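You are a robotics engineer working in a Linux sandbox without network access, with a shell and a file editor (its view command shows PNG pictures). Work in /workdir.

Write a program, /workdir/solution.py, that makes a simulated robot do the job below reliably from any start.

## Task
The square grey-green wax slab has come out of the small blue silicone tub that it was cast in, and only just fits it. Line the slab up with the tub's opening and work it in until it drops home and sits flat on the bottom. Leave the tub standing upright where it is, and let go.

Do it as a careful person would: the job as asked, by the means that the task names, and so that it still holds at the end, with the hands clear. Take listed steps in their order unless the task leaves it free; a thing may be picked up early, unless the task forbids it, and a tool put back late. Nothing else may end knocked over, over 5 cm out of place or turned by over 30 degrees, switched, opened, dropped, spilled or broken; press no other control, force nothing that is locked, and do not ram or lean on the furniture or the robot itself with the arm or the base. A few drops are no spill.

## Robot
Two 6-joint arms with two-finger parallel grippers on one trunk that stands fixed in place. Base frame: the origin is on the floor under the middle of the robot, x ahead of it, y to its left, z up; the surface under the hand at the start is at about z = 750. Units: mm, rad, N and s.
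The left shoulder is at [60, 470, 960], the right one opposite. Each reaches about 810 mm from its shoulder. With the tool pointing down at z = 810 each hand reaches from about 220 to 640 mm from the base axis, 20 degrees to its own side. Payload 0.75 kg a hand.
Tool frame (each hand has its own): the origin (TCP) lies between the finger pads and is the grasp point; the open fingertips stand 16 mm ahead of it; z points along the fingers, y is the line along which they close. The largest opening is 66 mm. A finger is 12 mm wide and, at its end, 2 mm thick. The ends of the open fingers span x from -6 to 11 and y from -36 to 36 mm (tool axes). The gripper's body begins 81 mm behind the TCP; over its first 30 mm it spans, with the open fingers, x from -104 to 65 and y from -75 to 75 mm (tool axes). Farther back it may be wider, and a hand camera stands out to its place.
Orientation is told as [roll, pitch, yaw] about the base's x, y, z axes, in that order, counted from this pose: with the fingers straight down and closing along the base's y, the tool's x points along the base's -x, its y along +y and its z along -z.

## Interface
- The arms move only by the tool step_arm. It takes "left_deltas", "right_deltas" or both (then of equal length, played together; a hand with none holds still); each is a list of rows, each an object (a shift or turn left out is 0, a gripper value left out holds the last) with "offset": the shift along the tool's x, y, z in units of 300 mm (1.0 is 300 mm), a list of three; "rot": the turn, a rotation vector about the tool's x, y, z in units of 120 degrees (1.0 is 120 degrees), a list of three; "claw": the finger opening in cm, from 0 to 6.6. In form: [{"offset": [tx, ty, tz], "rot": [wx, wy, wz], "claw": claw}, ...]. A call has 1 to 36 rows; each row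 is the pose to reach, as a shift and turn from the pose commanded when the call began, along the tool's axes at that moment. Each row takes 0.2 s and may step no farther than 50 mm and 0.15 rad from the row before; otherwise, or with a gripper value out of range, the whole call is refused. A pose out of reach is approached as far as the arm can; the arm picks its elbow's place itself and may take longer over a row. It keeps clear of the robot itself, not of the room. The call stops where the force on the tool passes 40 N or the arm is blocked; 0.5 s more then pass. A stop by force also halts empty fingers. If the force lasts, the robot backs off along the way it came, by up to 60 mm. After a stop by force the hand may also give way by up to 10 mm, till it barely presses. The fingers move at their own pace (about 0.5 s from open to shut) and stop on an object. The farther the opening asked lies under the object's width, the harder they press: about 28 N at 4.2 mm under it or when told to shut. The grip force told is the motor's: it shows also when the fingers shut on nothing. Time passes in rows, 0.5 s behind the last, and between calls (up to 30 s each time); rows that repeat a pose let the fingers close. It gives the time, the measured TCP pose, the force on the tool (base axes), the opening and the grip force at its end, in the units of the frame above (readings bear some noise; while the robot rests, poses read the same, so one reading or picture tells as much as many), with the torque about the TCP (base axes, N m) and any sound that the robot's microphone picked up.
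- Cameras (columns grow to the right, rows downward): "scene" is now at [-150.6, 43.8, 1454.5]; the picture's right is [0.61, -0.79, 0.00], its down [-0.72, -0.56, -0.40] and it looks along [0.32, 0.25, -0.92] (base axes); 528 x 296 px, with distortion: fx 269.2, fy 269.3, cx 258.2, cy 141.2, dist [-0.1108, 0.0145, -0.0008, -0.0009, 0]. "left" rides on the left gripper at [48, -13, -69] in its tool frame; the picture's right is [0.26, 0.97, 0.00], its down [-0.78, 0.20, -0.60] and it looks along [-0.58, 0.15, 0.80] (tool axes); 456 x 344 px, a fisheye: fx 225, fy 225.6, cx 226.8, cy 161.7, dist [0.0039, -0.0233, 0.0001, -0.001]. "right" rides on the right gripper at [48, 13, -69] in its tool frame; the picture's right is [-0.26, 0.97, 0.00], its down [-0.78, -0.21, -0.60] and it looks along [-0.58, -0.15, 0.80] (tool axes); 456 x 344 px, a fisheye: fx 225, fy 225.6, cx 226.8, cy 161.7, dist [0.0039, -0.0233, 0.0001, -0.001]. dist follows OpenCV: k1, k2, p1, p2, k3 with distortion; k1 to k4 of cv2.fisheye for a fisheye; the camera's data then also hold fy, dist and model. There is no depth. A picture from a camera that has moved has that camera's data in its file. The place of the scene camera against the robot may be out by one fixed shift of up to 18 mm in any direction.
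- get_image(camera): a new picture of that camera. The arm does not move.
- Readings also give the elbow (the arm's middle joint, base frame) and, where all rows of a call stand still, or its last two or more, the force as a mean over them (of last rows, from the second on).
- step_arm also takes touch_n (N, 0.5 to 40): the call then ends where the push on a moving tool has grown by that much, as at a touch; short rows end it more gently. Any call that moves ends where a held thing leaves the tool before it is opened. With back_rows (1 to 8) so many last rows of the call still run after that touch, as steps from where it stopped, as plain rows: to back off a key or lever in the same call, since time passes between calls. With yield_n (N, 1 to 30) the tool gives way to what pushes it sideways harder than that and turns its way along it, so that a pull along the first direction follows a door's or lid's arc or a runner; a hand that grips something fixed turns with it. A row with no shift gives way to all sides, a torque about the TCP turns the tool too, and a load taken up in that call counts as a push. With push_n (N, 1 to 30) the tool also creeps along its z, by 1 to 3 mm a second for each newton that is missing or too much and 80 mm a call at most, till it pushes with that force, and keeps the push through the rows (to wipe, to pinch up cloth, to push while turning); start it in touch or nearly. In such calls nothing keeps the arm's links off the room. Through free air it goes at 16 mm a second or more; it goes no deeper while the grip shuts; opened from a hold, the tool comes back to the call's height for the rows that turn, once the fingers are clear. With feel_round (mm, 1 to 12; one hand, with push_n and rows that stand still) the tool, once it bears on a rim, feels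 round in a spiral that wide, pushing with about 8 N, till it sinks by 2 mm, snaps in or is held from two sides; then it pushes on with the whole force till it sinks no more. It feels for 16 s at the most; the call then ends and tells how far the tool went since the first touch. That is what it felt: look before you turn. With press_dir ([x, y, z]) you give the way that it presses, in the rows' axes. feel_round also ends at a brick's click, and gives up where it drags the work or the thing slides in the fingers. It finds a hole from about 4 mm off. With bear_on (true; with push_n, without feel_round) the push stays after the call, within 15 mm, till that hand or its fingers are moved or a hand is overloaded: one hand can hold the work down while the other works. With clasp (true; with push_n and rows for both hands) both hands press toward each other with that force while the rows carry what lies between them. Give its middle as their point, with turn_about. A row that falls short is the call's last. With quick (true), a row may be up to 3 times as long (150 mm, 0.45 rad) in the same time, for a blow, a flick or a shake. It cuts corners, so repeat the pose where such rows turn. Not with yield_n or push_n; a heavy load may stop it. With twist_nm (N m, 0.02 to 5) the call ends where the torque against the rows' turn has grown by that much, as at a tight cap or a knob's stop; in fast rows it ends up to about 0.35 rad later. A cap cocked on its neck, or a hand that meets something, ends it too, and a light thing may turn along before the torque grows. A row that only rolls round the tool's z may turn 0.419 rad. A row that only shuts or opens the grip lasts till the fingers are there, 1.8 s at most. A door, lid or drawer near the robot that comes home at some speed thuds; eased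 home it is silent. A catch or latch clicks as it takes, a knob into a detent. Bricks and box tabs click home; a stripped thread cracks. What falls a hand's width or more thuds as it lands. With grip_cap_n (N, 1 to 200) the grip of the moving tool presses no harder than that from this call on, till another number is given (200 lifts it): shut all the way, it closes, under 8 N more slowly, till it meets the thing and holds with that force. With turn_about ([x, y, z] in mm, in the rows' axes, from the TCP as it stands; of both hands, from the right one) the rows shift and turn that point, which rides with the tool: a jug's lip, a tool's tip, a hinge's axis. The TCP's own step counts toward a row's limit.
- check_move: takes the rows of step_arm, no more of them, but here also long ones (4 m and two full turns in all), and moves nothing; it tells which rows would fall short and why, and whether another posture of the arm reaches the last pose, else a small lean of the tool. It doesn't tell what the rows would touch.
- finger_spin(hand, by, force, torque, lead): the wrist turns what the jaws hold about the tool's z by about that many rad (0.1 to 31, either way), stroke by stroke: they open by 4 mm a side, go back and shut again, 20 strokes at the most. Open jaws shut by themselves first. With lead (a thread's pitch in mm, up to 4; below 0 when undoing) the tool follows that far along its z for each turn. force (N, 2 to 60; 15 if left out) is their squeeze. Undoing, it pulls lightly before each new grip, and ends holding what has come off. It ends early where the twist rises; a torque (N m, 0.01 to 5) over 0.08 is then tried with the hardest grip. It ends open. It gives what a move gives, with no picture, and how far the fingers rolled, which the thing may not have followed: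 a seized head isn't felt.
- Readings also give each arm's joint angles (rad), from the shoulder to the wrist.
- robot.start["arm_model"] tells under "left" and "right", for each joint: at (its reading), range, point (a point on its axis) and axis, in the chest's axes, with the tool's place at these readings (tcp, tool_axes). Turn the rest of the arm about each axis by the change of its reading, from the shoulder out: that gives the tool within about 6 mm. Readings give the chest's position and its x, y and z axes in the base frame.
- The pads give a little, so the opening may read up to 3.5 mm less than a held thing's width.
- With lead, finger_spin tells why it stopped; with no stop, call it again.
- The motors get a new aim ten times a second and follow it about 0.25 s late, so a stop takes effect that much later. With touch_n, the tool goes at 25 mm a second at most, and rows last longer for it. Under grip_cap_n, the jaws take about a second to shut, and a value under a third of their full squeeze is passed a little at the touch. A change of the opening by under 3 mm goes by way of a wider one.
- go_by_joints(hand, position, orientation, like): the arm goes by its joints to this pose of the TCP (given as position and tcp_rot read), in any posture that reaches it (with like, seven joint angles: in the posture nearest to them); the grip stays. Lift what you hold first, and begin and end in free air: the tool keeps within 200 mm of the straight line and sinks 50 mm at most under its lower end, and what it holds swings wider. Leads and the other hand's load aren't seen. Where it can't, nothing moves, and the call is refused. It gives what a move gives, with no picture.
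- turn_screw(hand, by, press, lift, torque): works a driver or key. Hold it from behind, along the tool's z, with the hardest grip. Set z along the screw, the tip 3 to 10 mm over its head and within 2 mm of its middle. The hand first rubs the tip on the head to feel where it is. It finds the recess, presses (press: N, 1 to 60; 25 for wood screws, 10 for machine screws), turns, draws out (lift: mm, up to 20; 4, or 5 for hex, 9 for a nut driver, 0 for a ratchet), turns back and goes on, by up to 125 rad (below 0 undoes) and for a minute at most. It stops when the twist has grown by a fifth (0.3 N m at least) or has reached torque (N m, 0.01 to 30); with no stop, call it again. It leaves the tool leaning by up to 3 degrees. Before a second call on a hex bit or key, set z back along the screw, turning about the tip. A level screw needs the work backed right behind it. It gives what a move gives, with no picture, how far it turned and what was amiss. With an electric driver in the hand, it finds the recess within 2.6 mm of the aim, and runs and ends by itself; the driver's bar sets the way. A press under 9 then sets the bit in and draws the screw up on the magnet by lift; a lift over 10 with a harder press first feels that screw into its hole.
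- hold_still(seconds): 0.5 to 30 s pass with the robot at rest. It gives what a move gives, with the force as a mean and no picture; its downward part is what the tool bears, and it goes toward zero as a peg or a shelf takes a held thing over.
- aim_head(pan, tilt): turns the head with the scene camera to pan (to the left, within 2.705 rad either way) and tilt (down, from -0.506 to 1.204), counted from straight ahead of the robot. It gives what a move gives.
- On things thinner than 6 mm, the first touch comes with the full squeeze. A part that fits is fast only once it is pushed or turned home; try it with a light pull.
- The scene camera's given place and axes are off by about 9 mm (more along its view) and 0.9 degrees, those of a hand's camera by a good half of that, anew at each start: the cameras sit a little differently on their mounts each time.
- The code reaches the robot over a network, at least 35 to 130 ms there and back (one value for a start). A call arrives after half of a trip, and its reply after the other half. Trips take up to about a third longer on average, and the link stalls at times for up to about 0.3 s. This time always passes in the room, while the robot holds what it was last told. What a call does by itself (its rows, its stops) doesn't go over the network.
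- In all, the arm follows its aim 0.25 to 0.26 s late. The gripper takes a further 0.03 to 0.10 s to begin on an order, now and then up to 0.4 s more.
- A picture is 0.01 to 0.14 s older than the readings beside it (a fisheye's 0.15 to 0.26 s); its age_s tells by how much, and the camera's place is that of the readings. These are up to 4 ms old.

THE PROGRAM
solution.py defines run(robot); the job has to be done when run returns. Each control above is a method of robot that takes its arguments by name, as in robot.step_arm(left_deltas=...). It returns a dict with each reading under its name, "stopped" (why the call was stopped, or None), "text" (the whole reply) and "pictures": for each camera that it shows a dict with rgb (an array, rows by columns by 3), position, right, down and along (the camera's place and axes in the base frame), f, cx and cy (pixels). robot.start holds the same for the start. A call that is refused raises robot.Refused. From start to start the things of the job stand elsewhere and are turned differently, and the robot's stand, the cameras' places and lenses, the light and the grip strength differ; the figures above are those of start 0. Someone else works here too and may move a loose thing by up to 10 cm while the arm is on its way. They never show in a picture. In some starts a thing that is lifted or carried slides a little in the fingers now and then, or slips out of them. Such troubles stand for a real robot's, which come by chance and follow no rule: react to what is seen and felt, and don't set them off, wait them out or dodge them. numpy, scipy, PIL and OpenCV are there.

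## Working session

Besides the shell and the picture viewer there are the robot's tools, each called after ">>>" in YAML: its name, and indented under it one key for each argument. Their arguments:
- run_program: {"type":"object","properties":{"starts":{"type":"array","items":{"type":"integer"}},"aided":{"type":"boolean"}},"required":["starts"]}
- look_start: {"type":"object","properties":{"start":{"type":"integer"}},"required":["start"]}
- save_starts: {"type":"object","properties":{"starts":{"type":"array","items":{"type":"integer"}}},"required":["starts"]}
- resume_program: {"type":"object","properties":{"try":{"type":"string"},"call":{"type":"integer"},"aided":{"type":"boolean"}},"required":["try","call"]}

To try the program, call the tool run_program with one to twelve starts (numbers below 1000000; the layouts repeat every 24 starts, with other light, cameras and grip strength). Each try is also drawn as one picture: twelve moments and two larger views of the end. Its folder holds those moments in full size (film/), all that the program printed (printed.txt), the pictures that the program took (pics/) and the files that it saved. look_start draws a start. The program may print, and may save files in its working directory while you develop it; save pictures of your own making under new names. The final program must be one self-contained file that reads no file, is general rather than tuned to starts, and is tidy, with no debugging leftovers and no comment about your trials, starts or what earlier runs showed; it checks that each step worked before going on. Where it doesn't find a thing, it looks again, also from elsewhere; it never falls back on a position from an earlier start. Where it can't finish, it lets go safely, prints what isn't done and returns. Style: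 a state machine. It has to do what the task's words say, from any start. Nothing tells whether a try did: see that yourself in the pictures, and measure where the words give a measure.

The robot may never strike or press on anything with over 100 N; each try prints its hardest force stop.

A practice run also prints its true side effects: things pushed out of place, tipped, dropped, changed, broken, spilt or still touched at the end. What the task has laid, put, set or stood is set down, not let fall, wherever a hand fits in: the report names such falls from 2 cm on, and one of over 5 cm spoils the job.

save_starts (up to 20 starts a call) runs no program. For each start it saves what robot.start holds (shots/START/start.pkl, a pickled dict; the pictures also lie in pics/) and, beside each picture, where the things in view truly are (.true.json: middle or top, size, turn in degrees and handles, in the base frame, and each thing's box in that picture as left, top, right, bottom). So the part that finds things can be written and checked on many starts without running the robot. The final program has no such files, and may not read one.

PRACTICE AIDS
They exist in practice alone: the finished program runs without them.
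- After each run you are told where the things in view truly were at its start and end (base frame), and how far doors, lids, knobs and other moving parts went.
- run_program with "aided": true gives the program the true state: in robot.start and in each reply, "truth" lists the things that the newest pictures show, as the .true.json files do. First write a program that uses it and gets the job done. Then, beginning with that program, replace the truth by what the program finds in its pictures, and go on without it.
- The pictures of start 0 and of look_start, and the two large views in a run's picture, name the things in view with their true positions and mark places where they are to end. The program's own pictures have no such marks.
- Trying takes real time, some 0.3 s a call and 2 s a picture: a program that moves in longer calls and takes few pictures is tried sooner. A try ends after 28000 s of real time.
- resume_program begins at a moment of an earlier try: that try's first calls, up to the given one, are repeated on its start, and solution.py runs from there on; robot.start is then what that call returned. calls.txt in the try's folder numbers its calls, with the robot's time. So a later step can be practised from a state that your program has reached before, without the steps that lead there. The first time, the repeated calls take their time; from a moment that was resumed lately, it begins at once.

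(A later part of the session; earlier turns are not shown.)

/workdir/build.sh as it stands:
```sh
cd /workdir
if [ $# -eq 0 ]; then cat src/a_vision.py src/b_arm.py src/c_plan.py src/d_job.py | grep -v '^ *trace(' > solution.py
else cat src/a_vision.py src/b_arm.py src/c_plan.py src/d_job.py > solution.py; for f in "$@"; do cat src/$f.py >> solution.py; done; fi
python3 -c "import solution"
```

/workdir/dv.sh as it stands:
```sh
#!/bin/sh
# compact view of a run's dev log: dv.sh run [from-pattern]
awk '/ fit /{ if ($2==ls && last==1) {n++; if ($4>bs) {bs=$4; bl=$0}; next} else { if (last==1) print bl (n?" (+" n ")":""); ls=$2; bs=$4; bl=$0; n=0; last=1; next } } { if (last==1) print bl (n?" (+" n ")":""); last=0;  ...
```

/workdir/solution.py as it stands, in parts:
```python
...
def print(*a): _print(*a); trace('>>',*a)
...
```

```bash
cd /workdir; for r in runs/027_*; do echo $r; ./dv.sh $r | awk '/^== /{p=($2=="set_down"||$2=="press")} p' | grep -v "^fit\|STOP" | sed 's/\] \[[^]]*\] F/] F/; s/  tub.*//' | tail -n 8 | cut -c1-110; done
```

```text
runs/027_start240015
#46 t90.2 move left [333. 163. 822.] err [ 1.2 -0.8  2.6] F[-0.2, -1.2, 3.3] gap53.6
#47 pic left slab [315.0, 159.0, 809.0] y95.0 t1
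#48 t93.1 move left [333. 164. 790.] err [-1.9  2.1 -1. ] F[-8.0, 6.8, 3.7] gap53.6
#49 t95.5 move left [333. 164. 768.] err [ 2.2 -1.2  5.9] F[-2.1, 1.4, -0.1] gap53.6
#50 t96.8 move left [333. 164. 768.] err [ 2.2 -1.1  5.9] F[-1.1, 0.5, 0.0] gap53.6
#51 pic left slab [316.0, 160.0, 759.0] y95.0 t0
#53 t101.0 move left [363. 164. 839.] err [-0.  -1.9  4.7] F[-3.0, 1.6, -7.8] gap65.9
#54 pic left slab [316.0, 160.0, 759.0] y95.0 t0
runs/027_start278439
#57 t103.5 move left [335. 164. 824.] err [-2.1  0.7  1.1] F[2.9, -3.9, 2.7] gap53.5
#58 pic left slab [311.0, 160.0, 809.0] y95.0 t1
#59 t106.4 move left [335. 165. 792.] err [ 1.8 -0.4  2.3] F[1.5, 0.3, 4.7] gap53.5
#60 t109.3 move left [335. 165. 770.] err [ 0.9 -1.7  5.3] F[9.2, -6.6, 1.5] gap53.5
#61 t110.7 move left [335. 165. 770.] err [ 0.4 -1.2  5.4] F[1.5, -2.0, 2.1] gap53.5
#62 pic left slab [313.0, 160.0, 760.0] y95.0 t1
#64 t114.7 move left [362. 163. 840.] err [ 1.1 -2.7  1.6] F[-2.7, 1.0, -8.2] gap66.1
#65 pic left slab [313.0, 160.0, 759.0] y95.0 t0
runs/027_start5063
#16 t30.8 move left [437. -16. 810.] err [ 2.4  1.7 -0.2] F[-15.8, 21.6, 1.5] gap51.9
#17 pic left slab [436.0, -2.0, 797.0] y137.0 t1
#18 t34.8 move left [436. -19. 779.] err [ 0.3 -0.1 -3.5] F[-7.6, 10.4, 4.3] gap51.9
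#19 t36.0 move left [436. -19. 757.] err [-0.5  0.5 16.4] F[-1.7, 2.3, -0.9] gap51.9
#20 t37.2 move left [436. -19. 757.] err [ 0.2 -0.3 17.8] F[-6.3, 8.2, 1.6] gap52.0
#21 pic left slab [433.0, -6.0, 762.0] y135.0 t1
#23 t41.4 move left [423.  -4. 842.] err [ 1.6 -1.2  2.1] F[15.7, -19.3, -4.7] gap66.0
#24 pic left slab [433.0, -6.0, 759.0] y135.0 t0
runs/027_start5086
#15 t28.9 move left [391.  14. 816.] err [ 0.5  0.8 -1.3] F[-8.3, 13.6, 2.0] gap53.8
#16 pic left slab [392.0, 17.0, 797.0] y-49.0 t1
#17 t33.3 move left [392.  12. 784.] err [ 0.9  1.1 -0.1] F[-10.9, 16.2, 3.3] gap53.8
#18 t35.5 move left [392.  12. 762.] err [ 2.3 -2.3 14.5] F[4.0, -4.7, -0.2] gap53.9
#19 t36.5 move left [392.  12. 762.] err [ 0.6  0.1 14.7] F[-8.2, 12.8, -0.4] gap53.9
#20 pic left slab [392.0, 14.0, 760.0] y-49.0 t1
#22 t40.7 move left [386.  16. 847.] err [2.7 0.2 2. ] F[7.5, -8.3, -6.1] gap66.1
#23 pic left slab [392.0, 14.0, 759.0] y-49.0 t0
runs/027_start932
#15 t27.9 move left [407. -21. 819.] err [ 2.2  2.5 -3.3] F[-13.7, 20.7, 0.5] gap53.7
#16 pic left slab [410.0, -16.0, 796.0] y-132.0 t1
#17 t31.9 move left [407. -21. 788.] err [-0.5 -0.7 -1. ] F[4.1, -5.1, 4.5] gap53.7
#18 t33.8 move left [407. -21. 766.] err [-0.3 -1.  13.7] F[8.2, -11.1, 0.8] gap53.7
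#19 t35.2 move left [407. -21. 766.] err [ 0.8 -1.9 13.8] F[-8.9, 13.0, -0.9] gap53.7
#20 pic left slab [409.0, -21.0, 760.0] y-132.0 t1
#22 t39.2 move left [395. -10. 849.] err [ 2.  -3.8  2.1] F[12.0, -18.4, -5.5] gap66.0
#23 pic left slab [409.0, -21.0, 759.0] y-132.0 t0
```

```bash
cd /workdir; rm -rf bak/src3; cp -r src bak/src3; sh build.sh; wc -l solution.py; grep -n "trace\|truth\|open(\|pickle\|staged\|development" solution.py; awk 'length>120{print FILENAME": "FNR": "length}' solution.py; grep -n "^import\|^from\|#" solution.py; tail -22 solution.py; md5sum solution.py; python3 -c "
print([24*(3000+137*i)+l for i,l in enumerate(list(range(12,24))+list(range(12)))])"
```

```text
1192 solution.py
7:from typing import NamedTuple
9:import cv2
10:import numpy as np
11:from scipy.ndimage import gaussian_filter1d, map_coordinates
12:from scipy.optimize import least_squares
13:from scipy.spatial.transform import Rotation
38:# ---------------------------------------------------------------- geometry
114:# ---------------------------------------------------------------- pictures
371:# ---------------------------------------------------------------- arms
573:# ---------------------------------------------------------------- planning
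732:# ---------------------------------------------------------------- the job
827:    # ---- looking
908:    # ---- moving
955:    # ---- states

    def finish(self):
        self.park(self.hand)
        print("Done: the slab sits flat on the bottom of the upright tub, and the hands are clear.")

    def give_up(self):
        """Lowers a held slab onto whatever is under it, lets go and draws back."""
        hand = self.hand
        try:
            if self.held is not None:
                hand.bear_down(hand.pose.raised(-CARRY_HEIGHT - 12))
                hand.set_gap(RELEASE_GAP)
            if hand is not None:
                hand.go(hand.pose.raised(40), speed=40)
                self.park(hand)
        except (Setback, self.robot.Refused) as trouble:
            print(f"give_up: {trouble}")
        print("Not done: the slab has not been seen to sit on the bottom of the tub.")


def run(robot):
    Job(robot).run()
fa5901499c12f032919a03b592ff9326  solution.py
[72012, 75301, 78590, 81879, 85168, 88457, 91746, 95035, 98324, 101613, 104902, 108191, 111456, 114745, 118034, 121323, 124612, 127901, 131190, 134479, 137768, 141057, 144346, 147635]
```

```bash
cd /workdir; md5sum solution.py; ls runs | sed 's/_.*//' | uniq -c | tail -3
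```

```text
fa5901499c12f032919a03b592ff9326  solution.py
      8 025
      1 026
      5 027
```

>>> run_program:
  starts: [72012,75301,78590,81879,85168,88457,91746,95035,98324,101613,104902,108191]
  aided: false

```text
start 72012: the program ran to its end; ended at 64 s after 35 calls; force stops 0; side effects: none; picture: runs/028_start72012/film.png
truly, at the start (base frame, mm): grey-green wax slab middle [241.0, 39.0, 759.0], turned 158.0 degrees; blue tub top [255.0, -82.0, 754.0], turned -47.0 degrees; seven-cup succulent mould middle [511.0, -13.0, 836.0], turned -80.0 degrees; blue silicone tub middle [255.0, -82.0, 764.0], turned -47.0 degrees; pink heart mould middle [534.0, -191.0, 756.0], turned -87.0 degrees; tool case lid middle [573.0, -25.0, 815.0], turned to -0.0 degrees (shut 0.0, open 100.0); lime wax heart middle [626.0, -283.0, 810.0], turned 159.0 degrees; lime wax heart middle [646.0, -280.0, 808.0], turned 27.0 degrees; green wax cactus middle [628.0, -195.0, 764.0], turned -82.0 degrees; ochre wax heart middle [616.0, -252.0, 754.0], turned 110.0 degrees; white tool case middle [573.0, -25.0, 778.0], turned -90.0 degrees; rose-shaped wax succulent middle [601.0, -318.0, 759.0], turned -90.0 degrees; flat daisy mould middle [523.0, -411.0, 755.0], turned -77.0 degrees; tulip glass of lime hearts middle [636.0, -289.0, 777.0], turned -39.0 degrees; sage wax heart middle [640.0, -332.0, 803.0], turned 99.0 degrees; pointed wax succulent middle [602.0, -349.0, 758.0], turned -90.0 degrees
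truly, at the end (base frame, mm): grey-green wax slab middle [254.0, -83.0, 763.0], turned -137.0 degrees; blue tub top [255.0, -82.0, 754.0], turned -47.0 degrees; round candle glass middle [510.0, 310.0, 773.0], turned -90.0 degrees; brown mailer box middle [502.0, 450.0, 763.0], turned -88.0 degrees; flat daisy mould middle [523.0, -411.0, 755.0], turned -77.0 degrees; small flower mould middle [484.0, -483.0, 756.0], turned -65.0 degrees; blue silicone tub middle [255.0, -82.0, 764.0], turned -47.0 degrees; cactus mould middle [488.0, -538.0, 769.0], turned -90.0 degrees; pink heart mould middle [534.0, -191.0, 756.0], turned -87.0 degrees; kitchen scale tare button middle [489.0, 120.0, 769.0], slid to -0.0 (shut 0.0, open 2.0); round candle glass middle [600.0, 315.0, 773.0], turned -90.0 degrees; rose-shaped wax succulent middle [601.0, -318.0, 759.0], turned -90.0 degrees; pointed wax succulent middle [602.0, -349.0, 758.0], turned -90.0 degrees; lime wax heart middle [626.0, -283.0, 810.0], turned 159.0 degrees; lime wax heart middle [632.0, -296.0, 803.0], turned 77.0 degrees; sage wax heart middle [640.0, -332.0, 803.0], turned 99.0 degrees
truly, parts that move: tool case lid turns from 0 (shut) to 100 (open) degrees: -0 at the start, -0 to -0 on the way, -0 at the end; kitchen scale tare button slides from 0 (shut) to 2 (open) mm: -0 at the start, -0 to -0 on the way, -0 at the end
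Done: the slab sits flat on the bottom of the upright tub, and the hands are clear.

start 75301: the program ran to its end; ended at 64 s after 34 calls; force stops 0; side effects: none; picture: runs/028_start75301/film.png
truly, at the start (base frame, mm): grey-green wax slab middle [337.0, 2.0, 759.0], turned -100.0 degrees; blue tub top [427.0, -49.0, 754.0], turned -119.0 degrees; blue silicone tub middle [427.0, -49.0, 764.0], turned -119.0 degrees; pink heart mould middle [584.0, -191.0, 756.0], turned -87.0 degrees; kitchen scale tare button middle [539.0, 120.0, 769.0], slid to -0.0 (shut 0.0, open 2.0); seven-cup succulent mould middle [561.0, -13.0, 836.0], turned -80.0 degrees; lime wax heart middle [676.0, -283.0, 810.0], turned 159.0 degrees; flat daisy mould middle [573.0, -411.0, 755.0], turned -77.0 degrees; tool case lid middle [623.0, -25.0, 815.0], turned to -0.0 degrees (shut 0.0, open 100.0); lime wax heart middle [696.0, -280.0, 808.0], turned 27.0 degrees; rose-shaped wax succulent middle [651.0, -318.0, 759.0], turned -90.0 degrees; ochre wax heart middle [666.0, -252.0, 754.0], turned 110.0 degrees; green wax cactus middle [678.0, -195.0, 764.0], turned -82.0 degrees; tulip glass of lime hearts middle [686.0, -289.0, 777.0], turned -39.0 degrees; pointed wax succulent middle [652.0, -349.0, 758.0], turned -90.0 degrees; white tool case middle [623.0, -25.0, 778.0], turned -90.0 degrees
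truly, at the end (base frame, mm): grey-green wax slab middle [426.0, -50.0, 763.0], turned -118.0 degrees; blue tub top [427.0, -49.0, 754.0], turned -119.0 degrees; round candle glass middle [560.0, 310.0, 773.0], turned -90.0 degrees; brown mailer box middle [552.0, 450.0, 763.0], turned -88.0 degrees; small flower mould middle [535.0, -483.0, 756.0], turned -65.0 degrees; flat daisy mould middle [573.0, -411.0, 755.0], turned -77.0 degrees; blue silicone tub middle [427.0, -49.0, 764.0], turned -119.0 degrees; cactus mould middle [538.0, -538.0, 769.0], turned -90.0 degrees; kitchen scale tare button middle [539.0, 120.0, 769.0], slid to -0.0 (shut 0.0, open 2.0); pink heart mould middle [584.0, -191.0, 756.0], turned -87.0 degrees; round candle glass middle [650.0, 315.0, 773.0], turned -90.0 degrees; rose-shaped wax succulent middle [651.0, -318.0, 759.0], turned -90.0 degrees; tabbed wick middle [664.0, 389.0, 785.0], turned -90.0 degrees; pointed wax succulent middle [652.0, -349.0, 758.0], turned -90.0 degrees; lime wax heart middle [676.0, -283.0, 810.0], turned 159.0 degrees; kitchen scale middle [625.0, 175.0, 759.0], turned -90.0 degrees
truly, parts that move: kitchen scale tare button slides from 0 (shut) to 2 (open) mm: -0 at the start, -0 to -0 on the way, -0 at the end; tool case lid turns from 0 (shut) to 100 (open) degrees: -0 at the start, -0 to -0 on the way, -0 at the end
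Done: the slab sits flat on the bottom of the upright tub, and the hands are clear.

start 78590: the program ran to its end; ended at 61 s after 34 calls; force stops 0; side effects: none; picture: runs/028_start78590/film.png
truly, at the start (base frame, mm): grey-green wax slab middle [377.0, -30.0, 759.0], turned 135.0 degrees; blue tub top [336.0, -127.0, 754.0], turned -64.0 degrees; blue silicone tub middle [336.0, -127.0, 764.0], turned -64.0 degrees; kitchen scale tare button middle [539.0, 70.0, 769.0], slid to -0.0 (shut 0.0, open 2.0); seven-cup succulent mould middle [561.0, -63.0, 836.0], turned -80.0 degrees; pink heart mould middle [584.0, -241.0, 756.0], turned -87.0 degrees; round candle glass middle [560.0, 260.0, 773.0], turned -90.0 degrees; tool case lid middle [623.0, -75.0, 815.0], turned to -0.0 degrees (shut 0.0, open 100.0); kitchen scale middle [625.0, 125.0, 759.0], turned -90.0 degrees; white tool case middle [623.0, -75.0, 778.0], turned -90.0 degrees; flat daisy mould middle [573.0, -461.0, 755.0], turned -77.0 degrees; ochre wax heart middle [666.0, -302.0, 754.0], turned 110.0 degrees; green wax cactus middle [678.0, -245.0, 764.0], turned -82.0 degrees; rose-shaped wax succulent middle [651.0, -368.0, 759.0], turned -90.0 degrees; tulip glass of lime hearts middle [686.0, -339.0, 777.0], turned -39.0 degrees; pointed wax succulent middle [652.0, -399.0, 758.0], turned -90.0 degrees
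truly, at the end (base frame, mm): grey-green wax slab middle [335.0, -127.0, 763.0], turned 116.0 degrees; blue tub top [336.0, -127.0, 754.0], turned -64.0 degrees; blue silicone tub middle [336.0, -127.0, 764.0], turned -64.0 degrees; brown mailer box middle [552.0, 400.0, 763.0], turned -88.0 degrees; round candle glass middle [560.0, 260.0, 773.0], turned -90.0 degrees; flat daisy mould middle [573.0, -461.0, 755.0], turned -77.0 degrees; pink heart mould middle [584.0, -241.0, 756.0], turned -87.0 degrees; small flower mould middle [534.0, -533.0, 756.0], turned -65.0 degrees; tabbed wick middle [632.0, 327.0, 785.0], turned -90.0 degrees; cactus mould middle [537.0, -588.0, 769.0], turned -90.0 degrees; seven-cup succulent mould middle [561.0, -63.0, 836.0], turned -80.0 degrees; lime wax heart middle [676.0, -333.0, 810.0], turned 159.0 degrees; rose-shaped wax succulent middle [651.0, -368.0, 759.0], turned -90.0 degrees; ink pad middle [600.0, 545.0, 758.0], turned -90.0 degrees; pointed wax succulent middle [652.0, -399.0, 758.0], turned -90.0 degrees; round candle glass middle [650.0, 265.0, 773.0], turned -90.0 degrees
truly, parts that move: kitchen scale tare button slides from 0 (shut) to 2 (open) mm: -0 at the start, -0 to -0 on the way, -0 at the end; tool case lid turns from 0 (shut) to 100 (open) degrees: -0 at the start, -0 to -0 on the way, -0 at the end
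Done: the slab sits flat on the bottom of the upright tub, and the hands are clear.

start 81879: the program ran to its end; ended at 55 s after 33 calls; force stops 0; side effects: none; picture: runs/028_start81879/film.png
truly, at the start (base frame, mm): grey-green wax slab middle [364.0, 174.0, 759.0], turned -171.0 degrees; blue tub top [358.0, 55.0, 754.0], turned 3.0 degrees; blue silicone tub middle [358.0, 55.0, 764.0], turned 3.0 degrees; round candle glass middle [610.0, 310.0, 773.0], turned -90.0 degrees; brown mailer box middle [602.0, 450.0, 763.0], turned -88.0 degrees; tabbed wick middle [650.0, 365.0, 785.0], turned -90.0 degrees; seven-cup succulent mould middle [611.0, -13.0, 836.0], turned -80.0 degrees; tabbed wick middle [682.0, 377.0, 785.0], turned -90.0 degrees; round candle glass middle [700.0, 315.0, 773.0], turned -90.0 degrees; kitchen scale middle [675.0, 175.0, 759.0], turned -90.0 degrees; rubber stamp middle [710.0, 450.0, 789.0], turned -85.0 degrees
truly, at the end (base frame, mm): grey-green wax slab middle [357.0, 56.0, 763.0], turned -177.0 degrees; blue tub top [358.0, 55.0, 754.0], turned 3.0 degrees; blue silicone tub middle [358.0, 55.0, 764.0], turned 3.0 degrees; round candle glass middle [610.0, 310.0, 773.0], turned -90.0 degrees; brown mailer box middle [602.0, 450.0, 763.0], turned -88.0 degrees; small flower mould middle [584.0, -483.0, 756.0], turned -65.0 degrees; flat daisy mould middle [623.0, -411.0, 755.0], turned -77.0 degrees; cactus mould middle [588.0, -538.0, 769.0], turned -90.0 degrees; kitchen scale tare button middle [589.0, 120.0, 769.0], slid to -0.0 (shut 0.0, open 2.0); pink heart mould middle [634.0, -191.0, 756.0], turned -87.0 degrees; round candle glass middle [700.0, 315.0, 773.0], turned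 -90.0 degrees; rose-shaped wax succulent middle [701.0, -318.0, 759.0], turned -90.0 degrees; heat dial middle [628.0, -584.0, 778.0], turned to 0.0 degrees (shut 0.0, open 252.0); pointed wax succulent middle [702.0, -349.0, 758.0], turned -90.0 degrees
truly, parts that move: tool case lid turns from 0 (shut) to 100 (open) degrees: -0 at the start, -0 to -0 on the way, -0 at the end; heat dial turns from 0 (shut) to 252 (open) degrees: 0 at the start, 0 to 0 on the way, 0 at the end; kitchen scale tare button slides from 0 (shut) to 2 (open) mm: -0 at the start, -0 to -0 on the way, -0 at the end
Done: the slab sits flat on the bottom of the upright tub, and the hands are clear.

start 85168: the program ran to its end; ended at 60 s after 36 calls; force stops 0; side effects: none; picture: runs/028_start85168/film.png
truly, at the start (base frame, mm): grey-green wax slab middle [384.0, 86.0, 759.0], turned 111.0 degrees; blue tub top [285.0, 22.0, 754.0], turned 43.0 degrees; blue silicone tub middle [285.0, 22.0, 764.0], turned 43.0 degrees; kitchen scale tare button middle [539.0, 120.0, 769.0], slid to -0.0 (shut 0.0, open 2.0); seven-cup succulent mould middle [561.0, -13.0, 836.0], turned -80.0 degrees; round candle glass middle [560.0, 310.0, 773.0], turned -90.0 degrees; kitchen scale middle [625.0, 175.0, 759.0], turned -90.0 degrees; tabbed wick middle [600.0, 365.0, 785.0], turned -90.0 degrees; tool case lid middle [623.0, -25.0, 815.0], turned to -0.0 degrees (shut 0.0, open 100.0); pink heart mould middle [584.0, -191.0, 756.0], turned -87.0 degrees; round candle glass middle [650.0, 315.0, 773.0], turned -90.0 degrees; tabbed wick middle [632.0, 377.0, 785.0], turned -90.0 degrees; white tool case middle [623.0, -25.0, 778.0], turned -90.0 degrees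; brown mailer box middle [552.0, 450.0, 763.0], turned -88.0 degrees; tabbed wick middle [664.0, 389.0, 785.0], turned -90.0 degrees; green wax cactus middle [678.0, -195.0, 764.0], turned -82.0 degrees
truly, at the end (base frame, mm): grey-green wax slab middle [285.0, 20.0, 763.0], turned 133.0 degrees; blue tub top [285.0, 22.0, 754.0], turned 43.0 degrees; round candle glass middle [560.0, 310.0, 773.0], turned -90.0 degrees; brown mailer box middle [552.0, 450.0, 763.0], turned -88.0 degrees; small flower mould middle [535.0, -483.0, 756.0], turned -65.0 degrees; flat daisy mould middle [573.0, -411.0, 755.0], turned -77.0 degrees; cactus mould middle [538.0, -538.0, 769.0], turned -90.0 degrees; blue silicone tub middle [285.0, 22.0, 764.0], turned 43.0 degrees; kitchen scale tare button middle [539.0, 120.0, 769.0], slid to -0.0 (shut 0.0, open 2.0); pink heart mould middle [584.0, -191.0, 756.0], turned -87.0 degrees; round candle glass middle [650.0, 315.0, 773.0], turned -90.0 degrees; rose-shaped wax succulent middle [651.0, -318.0, 759.0], turned -90.0 degrees; pointed wax succulent middle [652.0, -349.0, 758.0], turned -90.0 degrees; lime wax heart middle [676.0, -283.0, 810.0], turned 159.0 degrees; kitchen scale middle [625.0, 175.0, 759.0], turned -90.0 degrees; plump-leaved wax succulent middle [667.0, -378.0, 757.0], turned -90.0 degrees
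truly, parts that move: kitchen scale tare button slides from 0 (shut) to 2 (open) mm: -0 at the start, -0 to -0 on the way, -0 at the end; tool case lid turns from 0 (shut) to 100 (open) degrees: -0 at the start, -0 to -0 on the way, -0 at the end; heat dial turns from 0 (shut) to 252 (open) degrees: 0 at the start, 0 to 0 on the way, 0 at the end
Done: the slab sits flat on the bottom of the upright tub, and the hands are clear.

start 88457: the program ran to its end; ended at 139 s after 68 calls; force stops 0; side effects: none; picture: runs/028_start88457/film.png
truly, at the start (base frame, mm): grey-green wax slab middle [504.0, 94.0, 759.0], turned -103.0 degrees; blue tub top [487.0, -166.0, 754.0], turned 79.0 degrees; blue silicone tub middle [487.0, -166.0, 764.0], turned 79.0 degrees; seven-cup succulent mould middle [611.0, -113.0, 836.0], turned -80.0 degrees; kitchen scale tare button middle [589.0, 20.0, 769.0], slid to -0.0 (shut 0.0, open 2.0); round candle glass middle [610.0, 210.0, 773.0], turned -90.0 degrees; pink heart mould middle [634.0, -291.0, 756.0], turned -87.0 degrees; tool case lid middle [673.0, -125.0, 815.0], turned to -0.0 degrees (shut 0.0, open 100.0); kitchen scale middle [675.0, 75.0, 759.0], turned -90.0 degrees; tabbed wick middle [650.0, 265.0, 785.0], turned -90.0 degrees; white tool case middle [673.0, -125.0, 778.0], turned -90.0 degrees; brown mailer box middle [602.0, 350.0, 763.0], turned -88.0 degrees; round candle glass middle [700.0, 215.0, 773.0], turned -90.0 degrees; tabbed wick middle [682.0, 277.0, 785.0], turned -90.0 degrees; green wax cactus middle [728.0, -295.0, 764.0], turned -82.0 degrees; flat daisy mould middle [623.0, -511.0, 755.0], turned -77.0 degrees
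truly, at the end (base frame, mm): grey-green wax slab middle [488.0, -166.0, 763.0], turned 171.0 degrees; blue tub top [487.0, -166.0, 754.0], turned 79.0 degrees; blue silicone tub middle [487.0, -166.0, 764.0], turned 79.0 degrees; brown mailer box middle [602.0, 350.0, 763.0], turned -88.0 degrees; round candle glass middle [610.0, 210.0, 773.0], turned -90.0 degrees; pink heart mould middle [634.0, -291.0, 756.0], turned -87.0 degrees; seven-cup succulent mould middle [611.0, -113.0, 836.0], turned -80.0 degrees; ink pad middle [650.0, 495.0, 758.0], turned -90.0 degrees; flat daisy mould middle [623.0, -511.0, 755.0], turned -77.0 degrees; rubber stamp middle [710.0, 350.0, 789.0], turned -85.0 degrees
truly, parts that move: kitchen scale tare button slides from 0 (shut) to 2 (open) mm: -0 at the start, -0 to -0 on the way, -0 at the end; tool case lid turns from 0 (shut) to 100 (open) degrees: -0 at the start, -0 to -0 on the way, -0 at the end; dial turns from 0 (shut) to 355 (open) degrees: 0 at the start, 0 to 0 on the way, 0 at the end
Done: the slab sits flat on the bottom of the upright tub, and the hands are clear.

start 91746: the program ran to its end; ended at 70 s after 36 calls; force stops 0; side effects: none; picture: runs/028_start91746/film.png
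truly, at the start (base frame, mm): grey-green wax slab middle [356.0, 36.0, 759.0], turned 61.0 degrees; blue tub top [415.0, -75.0, 754.0], turned -85.0 degrees; blue silicone tub middle [415.0, -75.0, 764.0], turned -85.0 degrees; kitchen scale tare button middle [589.0, 120.0, 769.0], slid to -0.0 (shut 0.0, open 2.0); seven-cup succulent mould middle [611.0, -13.0, 836.0], turned -80.0 degrees; round candle glass middle [610.0, 310.0, 773.0], turned -90.0 degrees; pink heart mould middle [634.0, -191.0, 756.0], turned -87.0 degrees; kitchen scale middle [675.0, 175.0, 759.0], turned -90.0 degrees; tool case lid middle [673.0, -25.0, 815.0], turned to -0.0 degrees (shut 0.0, open 100.0); tabbed wick middle [650.0, 365.0, 785.0], turned -90.0 degrees; flat daisy mould middle [623.0, -411.0, 755.0], turned -77.0 degrees; lime wax heart middle [726.0, -283.0, 810.0], turned 159.0 degrees; white tool case middle [673.0, -25.0, 778.0], turned -90.0 degrees; round candle glass middle [700.0, 315.0, 773.0], turned -90.0 degrees; ochre wax heart middle [716.0, -252.0, 754.0], turned 110.0 degrees; rose-shaped wax succulent middle [701.0, -318.0, 759.0], turned -90.0 degrees
truly, at the end (base frame, mm): grey-green wax slab middle [415.0, -75.0, 763.0], turned 4.0 degrees; blue tub top [415.0, -76.0, 754.0], turned -85.0 degrees; blue silicone tub middle [415.0, -76.0, 764.0], turned -85.0 degrees; round candle glass middle [610.0, 310.0, 773.0], turned -90.0 degrees; brown mailer box middle [602.0, 450.0, 763.0], turned -88.0 degrees; small flower mould middle [584.0, -483.0, 756.0], turned -65.0 degrees; flat daisy mould middle [623.0, -411.0, 755.0], turned -77.0 degrees; tabbed wick middle [650.0, 365.0, 785.0], turned -90.0 degrees; cactus mould middle [588.0, -538.0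, 769.0], turned -90.0 degrees; kitchen scale tare button middle [589.0, 120.0, 769.0], slid to -0.0 (shut 0.0, open 2.0); tabbed wick middle [682.0, 377.0, 785.0], turned -90.0 degrees; pink heart mould middle [634.0, -191.0, 756.0], turned -87.0 degrees; round candle glass middle [700.0, 315.0, 773.0], turned -90.0 degrees; heat dial middle [628.0, -584.0, 778.0], turned to 0.0 degrees (shut 0.0, open 252.0); pointed wax succulent middle [702.0, -349.0, 758.0], turned -90.0 degrees; rose-shaped wax succulent middle [701.0, -318.0, 759.0], turned -90.0 degrees
truly, parts that move: kitchen scale tare button slides from 0 (shut) to 2 (open) mm: -0 at the start, -0 to -0 on the way, -0 at the end; tool case lid turns from 0 (shut) to 100 (open) degrees: -0 at the start, -0 to -0 on the way, -0 at the end; heat dial turns from 0 (shut) to 252 (open) degrees: 0 at the start, 0 to 0 on the way, 0 at the end
Done: the slab sits flat on the bottom of the upright tub, and the hands are clear.

start 95035: the program ran to its end; ended at 75 s after 35 calls; force stops 0; side effects: none; picture: runs/028_start95035/film.png
truly, at the start (base frame, mm): grey-green wax slab middle [350.0, 143.0, 759.0], turned 97.0 degrees; blue tub top [417.0, -81.0, 754.0], turned -120.0 degrees; blue silicone tub middle [417.0, -81.0, 764.0], turned -120.0 degrees; kitchen scale tare button middle [589.0, 70.0, 769.0], slid to -0.0 (shut 0.0, open 2.0); seven-cup succulent mould middle [611.0, -63.0, 836.0], turned -80.0 degrees; round candle glass middle [610.0, 260.0, 773.0], turned -90.0 degrees; kitchen scale middle [675.0, 125.0, 759.0], turned -90.0 degrees; tabbed wick middle [650.0, 315.0, 785.0], turned -90.0 degrees; tool case lid middle [673.0, -75.0, 815.0], turned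 to -0.0 degrees (shut 0.0, open 100.0); brown mailer box middle [602.0, 400.0, 763.0], turned -88.0 degrees; tabbed wick middle [682.0, 327.0, 785.0], turned -90.0 degrees; round candle glass middle [700.0, 265.0, 773.0], turned -90.0 degrees; white tool case middle [673.0, -75.0, 778.0], turned -90.0 degrees; pink heart mould middle [634.0, -241.0, 756.0], turned -87.0 degrees
truly, at the end (base frame, mm): grey-green wax slab middle [416.0, -81.0, 763.0], turned 60.0 degrees; blue tub top [417.0, -81.0, 754.0], turned -120.0 degrees; blue silicone tub middle [417.0, -81.0, 764.0], turned -120.0 degrees; brown mailer box middle [602.0, 400.0, 763.0], turned -88.0 degrees; round candle glass middle [610.0, 260.0, 773.0], turned -90.0 degrees; flat daisy mould middle [623.0, -461.0, 755.0], turned -77.0 degrees; small flower mould middle [584.0, -533.0, 756.0], turned -65.0 degrees; pink heart mould middle [634.0, -241.0, 756.0], turned -87.0 degrees; tabbed wick middle [682.0, 327.0, 785.0], turned -90.0 degrees; cactus mould middle [587.0, -588.0, 769.0], turned -90.0 degrees; seven-cup succulent mould middle [611.0, -63.0, 836.0], turned -80.0 degrees; kitchen scale tare button middle [589.0, 70.0, 769.0], slid to -0.0 (shut 0.0, open 2.0); ink pad middle [650.0, 545.0, 758.0], turned -90.0 degrees; rose-shaped wax succulent middle [701.0, -368.0, 759.0], turned -90.0 degrees; round candle glass middle [700.0, 265.0, 773.0], turned -90.0 degrees
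truly, parts that move: kitchen scale tare button slides from 0 (shut) to 2 (open) mm: -0 at the start, -0 to -0 on the way, -0 at the end; tool case lid turns from 0 (shut) to 100 (open) degrees: -0 at the start, -0 to -0 on the way, -0 at the end
Done: the slab sits flat on the bottom of the upright tub, and the hands are clear.

start 98324: the program ran to its end; ended at 95 s after 54 calls; force stops 0; side effects: none; picture: runs/028_start98324/film.png
truly, at the start (base frame, mm): grey-green wax slab middle [435.0, 191.0, 759.0], turned -86.0 degrees; blue tub top [388.0, -158.0, 754.0], turned 23.0 degrees; blue silicone tub middle [388.0, -158.0, 764.0], turned 23.0 degrees; seven-cup succulent mould middle [611.0, -63.0, 836.0], turned -80.0 degrees; tool case lid middle [673.0, -75.0, 815.0], turned to -0.0 degrees (shut 0.0, open 100.0); round candle glass middle [610.0, 260.0, 773.0], turned -90.0 degrees; pink heart mould middle [634.0, -241.0, 756.0], turned -87.0 degrees; white tool case middle [673.0, -75.0, 778.0], turned -90.0 degrees; tabbed wick middle [650.0, 315.0, 785.0], turned -90.0 degrees; kitchen scale middle [675.0, 125.0, 759.0], turned -90.0 degrees; brown mailer box middle [602.0, 400.0, 763.0], turned -88.0 degrees; tabbed wick middle [682.0, 327.0, 785.0], turned -90.0 degrees; round candle glass middle [700.0, 265.0, 773.0], turned -90.0 degrees; green wax cactus middle [728.0, -245.0, 764.0], turned -82.0 degrees; plain white heart tealight middle [749.0, -154.0, 764.0], turned -90.0 degrees; rose-shaped wax succulent middle [701.0, -368.0, 759.0], turned -90.0 degrees
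truly, at the end (base frame, mm): grey-green wax slab middle [387.0, -158.0, 763.0], turned -157.0 degrees; blue tub top [388.0, -158.0, 754.0], turned 23.0 degrees; blue silicone tub middle [388.0, -158.0, 764.0], turned 23.0 degrees; brown mailer box middle [602.0, 400.0, 763.0], turned -88.0 degrees; round candle glass middle [610.0, 260.0, 773.0], turned -90.0 degrees; flat daisy mould middle [623.0, -461.0, 755.0], turned -77.0 degrees; small flower mould middle [584.0, -533.0, 756.0], turned -65.0 degrees; pink heart mould middle [634.0, -241.0, 756.0], turned -87.0 degrees; cactus mould middle [587.0, -588.0, 769.0], turned -90.0 degrees; seven-cup succulent mould middle [611.0, -63.0, 836.0], turned -80.0 degrees; ink pad middle [650.0, 545.0, 758.0], turned -90.0 degrees; rose-shaped wax succulent middle [701.0, -368.0, 759.0], turned -90.0 degrees; round candle glass middle [700.0, 265.0, 773.0], turned -90.0 degrees
truly, parts that move: tool case lid turns from 0 (shut) to 100 (open) degrees: -0 at the start, -0 to -0 on the way, -0 at the end; kitchen scale tare button slides from 0 (shut) to 2 (open) mm: -0 at the start, -0 to -0 on the way, -0 at the end
Done: the slab sits flat on the bottom of the upright tub, and the hands are clear.

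start 101613: the program ran to its end; ended at 63 s after 35 calls; force stops 0; side effects: none; picture: runs/028_start101613/film.png
truly, at the start (base frame, mm): grey-green wax slab middle [454.0, 184.0, 759.0], turned -53.0 degrees; blue tub top [414.0, 33.0, 754.0], turned -126.0 degrees; blue silicone tub middle [414.0, 33.0, 764.0], turned -126.0 degrees; seven-cup succulent mould middle [561.0, -13.0, 836.0], turned -80.0 degrees; round candle glass middle [560.0, 310.0, 773.0], turned -90.0 degrees; tabbed wick middle [600.0, 365.0, 785.0], turned -90.0 degrees; kitchen scale tare button middle [539.0, 120.0, 769.0], slid to -0.0 (shut 0.0, open 2.0); tool case lid middle [623.0, -25.0, 815.0], turned to -0.0 degrees (shut 0.0, open 100.0); brown mailer box middle [552.0, 450.0, 763.0], turned -88.0 degrees; tabbed wick middle [632.0, 377.0, 785.0], turned -90.0 degrees; white tool case middle [623.0, -25.0, 778.0], turned -90.0 degrees; round candle glass middle [650.0, 315.0, 773.0], turned -90.0 degrees; kitchen scale middle [625.0, 175.0, 759.0], turned -90.0 degrees; pink heart mould middle [584.0, -191.0, 756.0], turned -87.0 degrees; rubber stamp middle [660.0, 450.0, 789.0], turned -85.0 degrees; order card middle [728.0, 316.0, 751.0], its own corners [[701.0, 356.0, 750.0], [701.0, 276.0, 750.0], [756.0, 276.0, 750.0], [756.0, 356.0, 750.0]], 100% lying open
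truly, at the end (base frame, mm): grey-green wax slab middle [415.0, 31.0, 763.0], turned -126.0 degrees; blue tub top [414.0, 33.0, 754.0], turned -126.0 degrees; round candle glass middle [560.0, 310.0, 773.0], turned -90.0 degrees; small flower mould middle [534.0, -483.0, 756.0], turned -65.0 degrees; brown mailer box middle [552.0, 450.0, 763.0], turned -88.0 degrees; flat daisy mould middle [573.0, -411.0, 755.0], turned -77.0 degrees; cactus mould middle [538.0, -538.0, 769.0], turned -90.0 degrees; blue silicone tub middle [414.0, 33.0, 764.0], turned -126.0 degrees; pink heart mould middle [584.0, -191.0, 756.0], turned -87.0 degrees; round candle glass middle [650.0, 315.0, 773.0], turned -90.0 degrees; rose-shaped wax succulent middle [651.0, -318.0, 759.0], turned -90.0 degrees; pointed wax succulent middle [652.0, -349.0, 758.0], turned -90.0 degrees; lime wax heart middle [676.0, -283.0, 810.0], turned 159.0 degrees; tabbed wick middle [664.0, 389.0, 785.0], turned -90.0 degrees; kitchen scale middle [625.0, 175.0, 759.0], turned -90.0 degrees; plump-leaved wax succulent middle [666.0, -378.0, 757.0], turned -90.0 degrees
truly, parts that move: kitchen scale tare button slides from 0 (shut) to 2 (open) mm: -0 at the start, -0 to -0 on the way, -0 at the end; tool case lid turns from 0 (shut) to 100 (open) degrees: -0 at the start, -0 to -0 on the way, -0 at the end; heat dial turns from 0 (shut) to 252 (open) degrees: 0 at the start, 0 to 0 on the way, 0 at the end
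Done: the slab sits flat on the bottom of the upright tub, and the hands are clear.

start 104902: the program ran to its end; ended at 102 s after 55 calls; force stops 0; side effects: none; picture: runs/028_start104902/film.png
truly, at the start (base frame, mm): grey-green wax slab middle [373.0, 133.0, 759.0], turned 17.0 degrees; blue tub top [419.0, -136.0, 754.0], turned 21.0 degrees; blue silicone tub middle [419.0, -136.0, 764.0], turned 21.0 degrees; seven-cup succulent mould middle [561.0, -113.0, 836.0], turned -80.0 degrees; tool case lid middle [623.0, -125.0, 815.0], turned to -0.0 degrees (shut 0.0, open 100.0); white tool case middle [623.0, -125.0, 778.0], turned -90.0 degrees; pink heart mould middle [584.0, -291.0, 756.0], turned -87.0 degrees; round candle glass middle [560.0, 210.0, 773.0], turned -90.0 degrees; kitchen scale middle [625.0, 75.0, 759.0], turned -90.0 degrees; plain white heart tealight middle [699.0, -203.0, 764.0], turned -90.0 degrees; tabbed wick middle [600.0, 265.0, 785.0], turned -90.0 degrees; green wax cactus middle [678.0, -295.0, 764.0], turned -82.0 degrees; brown mailer box middle [552.0, 350.0, 763.0], turned -88.0 degrees; ochre wax heart middle [666.0, -352.0, 754.0], turned 110.0 degrees; lime wax heart middle [676.0, -383.0, 810.0], turned 159.0 degrees; round candle glass middle [650.0, 215.0, 773.0], turned -90.0 degrees
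truly, at the end (base frame, mm): grey-green wax slab middle [420.0, -135.0, 763.0], turned -69.0 degrees; blue tub top [419.0, -136.0, 754.0], turned 21.0 degrees; blue silicone tub middle [419.0, -136.0, 764.0], turned 21.0 degrees; brown mailer box middle [552.0, 350.0, 763.0], turned -88.0 degrees; round candle glass middle [560.0, 210.0, 773.0], turned -90.0 degrees; pink heart mould middle [584.0, -291.0, 756.0], turned -87.0 degrees; tabbed wick middle [600.0, 265.0, 785.0], turned -90.0 degrees; seven-cup succulent mould middle [561.0, -113.0, 836.0], turned -80.0 degrees; ink pad middle [600.0, 495.0, 758.0], turned -90.0 degrees; tabbed wick middle [632.0, 277.0, 785.0], turned -90.0 degrees; flat daisy mould middle [573.0, -511.0, 755.0], turned -77.0 degrees; small flower mould middle [535.0, -583.0, 756.0], turned -65.0 degrees; rubber stamp middle [660.0, 350.0, 789.0], turned -85.0 degrees; lime wax heart middle [676.0, -383.0, 810.0], turned 159.0 degrees; tabbed wick middle [664.0, 289.0, 785.0], turned -90.0 degrees; tool case lid middle [623.0, -125.0, 815.0], turned to -0.0 degrees (shut 0.0, open 100.0)
truly, parts that move: tool case lid turns from 0 (shut) to 100 (open) degrees: -0 at the start, -0 to -0 on the way, -0 at the end; kitchen scale tare button slides from 0 (shut) to 2 (open) mm: -0 at the start, -0 to -0 on the way, -0 at the end
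Done: the slab sits flat on the bottom of the upright tub, and the hands are clear.

start 108191: the program ran to its end; ended at 101 s after 55 calls; force stops 0; side effects: none; picture: runs/028_start108191/film.png
truly, at the start (base frame, mm): grey-green wax slab middle [468.0, 199.0, 759.0], turned 137.0 degrees; blue tub top [414.0, -139.0, 754.0], turned -163.0 degrees; blue silicone tub middle [414.0, -139.0, 764.0], turned -163.0 degrees; seven-cup succulent mould middle [611.0, -63.0, 836.0], turned -80.0 degrees; kitchen scale tare button middle [589.0, 70.0, 769.0], slid to -0.0 (shut 0.0, open 2.0); round candle glass middle [610.0, 260.0, 773.0], turned -90.0 degrees
truly, at the end (base frame, mm): grey-green wax slab middle [413.0, -139.0, 763.0], turned 108.0 degrees; blue tub top [414.0, -139.0, 754.0], turned -163.0 degrees; blue silicone tub middle [414.0, -139.0, 764.0], turned -163.0 degrees; brown mailer box middle [602.0, 400.0, 763.0], turned -88.0 degrees; round candle glass middle [610.0, 260.0, 773.0], turned -90.0 degrees; flat daisy mould middle [623.0, -461.0, 755.0], turned -77.0 degrees; small flower mould middle [584.0, -533.0, 756.0], turned -65.0 degrees; pink heart mould middle [634.0, -241.0, 756.0], turned -87.0 degrees; cactus mould middle [587.0, -588.0, 769.0], turned -90.0 degrees; seven-cup succulent mould middle [611.0, -63.0, 836.0], turned -80.0 degrees; ink pad middle [650.0, 545.0, 758.0], turned -90.0 degrees; rose-shaped wax succulent middle [701.0, -368.0, 759.0], turned -90.0 degrees
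truly, parts that move: kitchen scale tare button slides from 0 (shut) to 2 (open) mm: -0 at the start, -0 to -0 on the way, -0 at the end; tool case lid turns from 0 (shut) to 100 (open) degrees: -0 at the start, -0 to -0 on the way, -0 at the end
Done: the slab sits flat on the bottom of the upright tub, and the hands are clear.
```

```bash
cd /workdir; awk '{printf "%s:%s:%s ", $1,$2,substr($4,1,3)}' runs/028_start88457/calls.txt; echo; ls runs/028_start88457/pics | grep png | tr '\n' ' '; python3 - <<'EOF'
import cv2,numpy as np,glob
fs=sorted(f for f in glob.glob('runs/028_start88457/pics/*.png') if 'scene' not in f and '/000_' not in f)
ims=[]
for f in fs:
    a=cv2.resize(cv2.imread(f),(228,172),interpolation=cv2.INTER_AREA); cv2.putText(a,f.split('/')[-1][:-4],(3,14),0,.45,(0,255,255),1); ims.append(a)
while len(ims)%6: ims.append(0*ims[0])
cv2.imwrite('m.png',np.vstack([np.hstack(ims[i:i+6]) for i in range(0,len(ims),6)]))
EOF
```

```text
1:1.3:aim 2:1.3:get 3:6.3:ste 4:8.9:ste 5:8.9:get 6:14.7:ste 7:14.7:get 8:17.1:ste 9:17.2:get 10:21.0:ste 11:22.1:ste 12:22.2:get 13:23.8:ste 14:26.2:ste 15:29.8:ste 16:29.8:get 17:36.2:ste 18:37.6:ste 19:38.6:ste 20:40.1:ste 21:42.7:ste 22:42.8:get 23:45.0:ste 24:49.8:ste 25:53.1:ste 26:53.2:get 27:56.7:ste 28:56.8:get 29:59.2:ste 30:62.6:ste 31:62.6:get 32:65.9:ste 33:65.9:get 34:68.1:ste 35:68.2:get 36:70.2:ste 37:71.4:ste 38:72.5:ste 39:72.5:get 40:74.2:ste 41:76.5:ste 42:81.3:ste 43:81.3:get 44:88.5:ste 45:88.6:get 46:93.5:ste 47:94.7:ste 48:95.8:ste 49:95.8:get 50:102.0:ste 51:102.0:get 52:106.5:ste 53:107.7:ste 54:108.8:ste 55:108.9:get 56:113.9:ste 57:115.0:ste 58:116.2:ste 59:116.2:get 60:121.7:ste 61:121.8:get 62:127.1:ste 63:129.3:ste 64:130.8:ste 65:133.0:ste 66:133.0:get 67:135.2:ste 68:138.8:ste 
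000_left.png 000_right.png 000_scene.png 002_scene.png 006_left.png 009_left.png 011_left.png 015_left.png 020_left.png 028_left.png 033_right.png 036_right.png 040_right.png 042_right.png 045_right.png 049_right.png 055_right.png 058_right.png 063_right.png 066_right.png 071_right.png 076_right.png 079_right.png 085_right.png 
```

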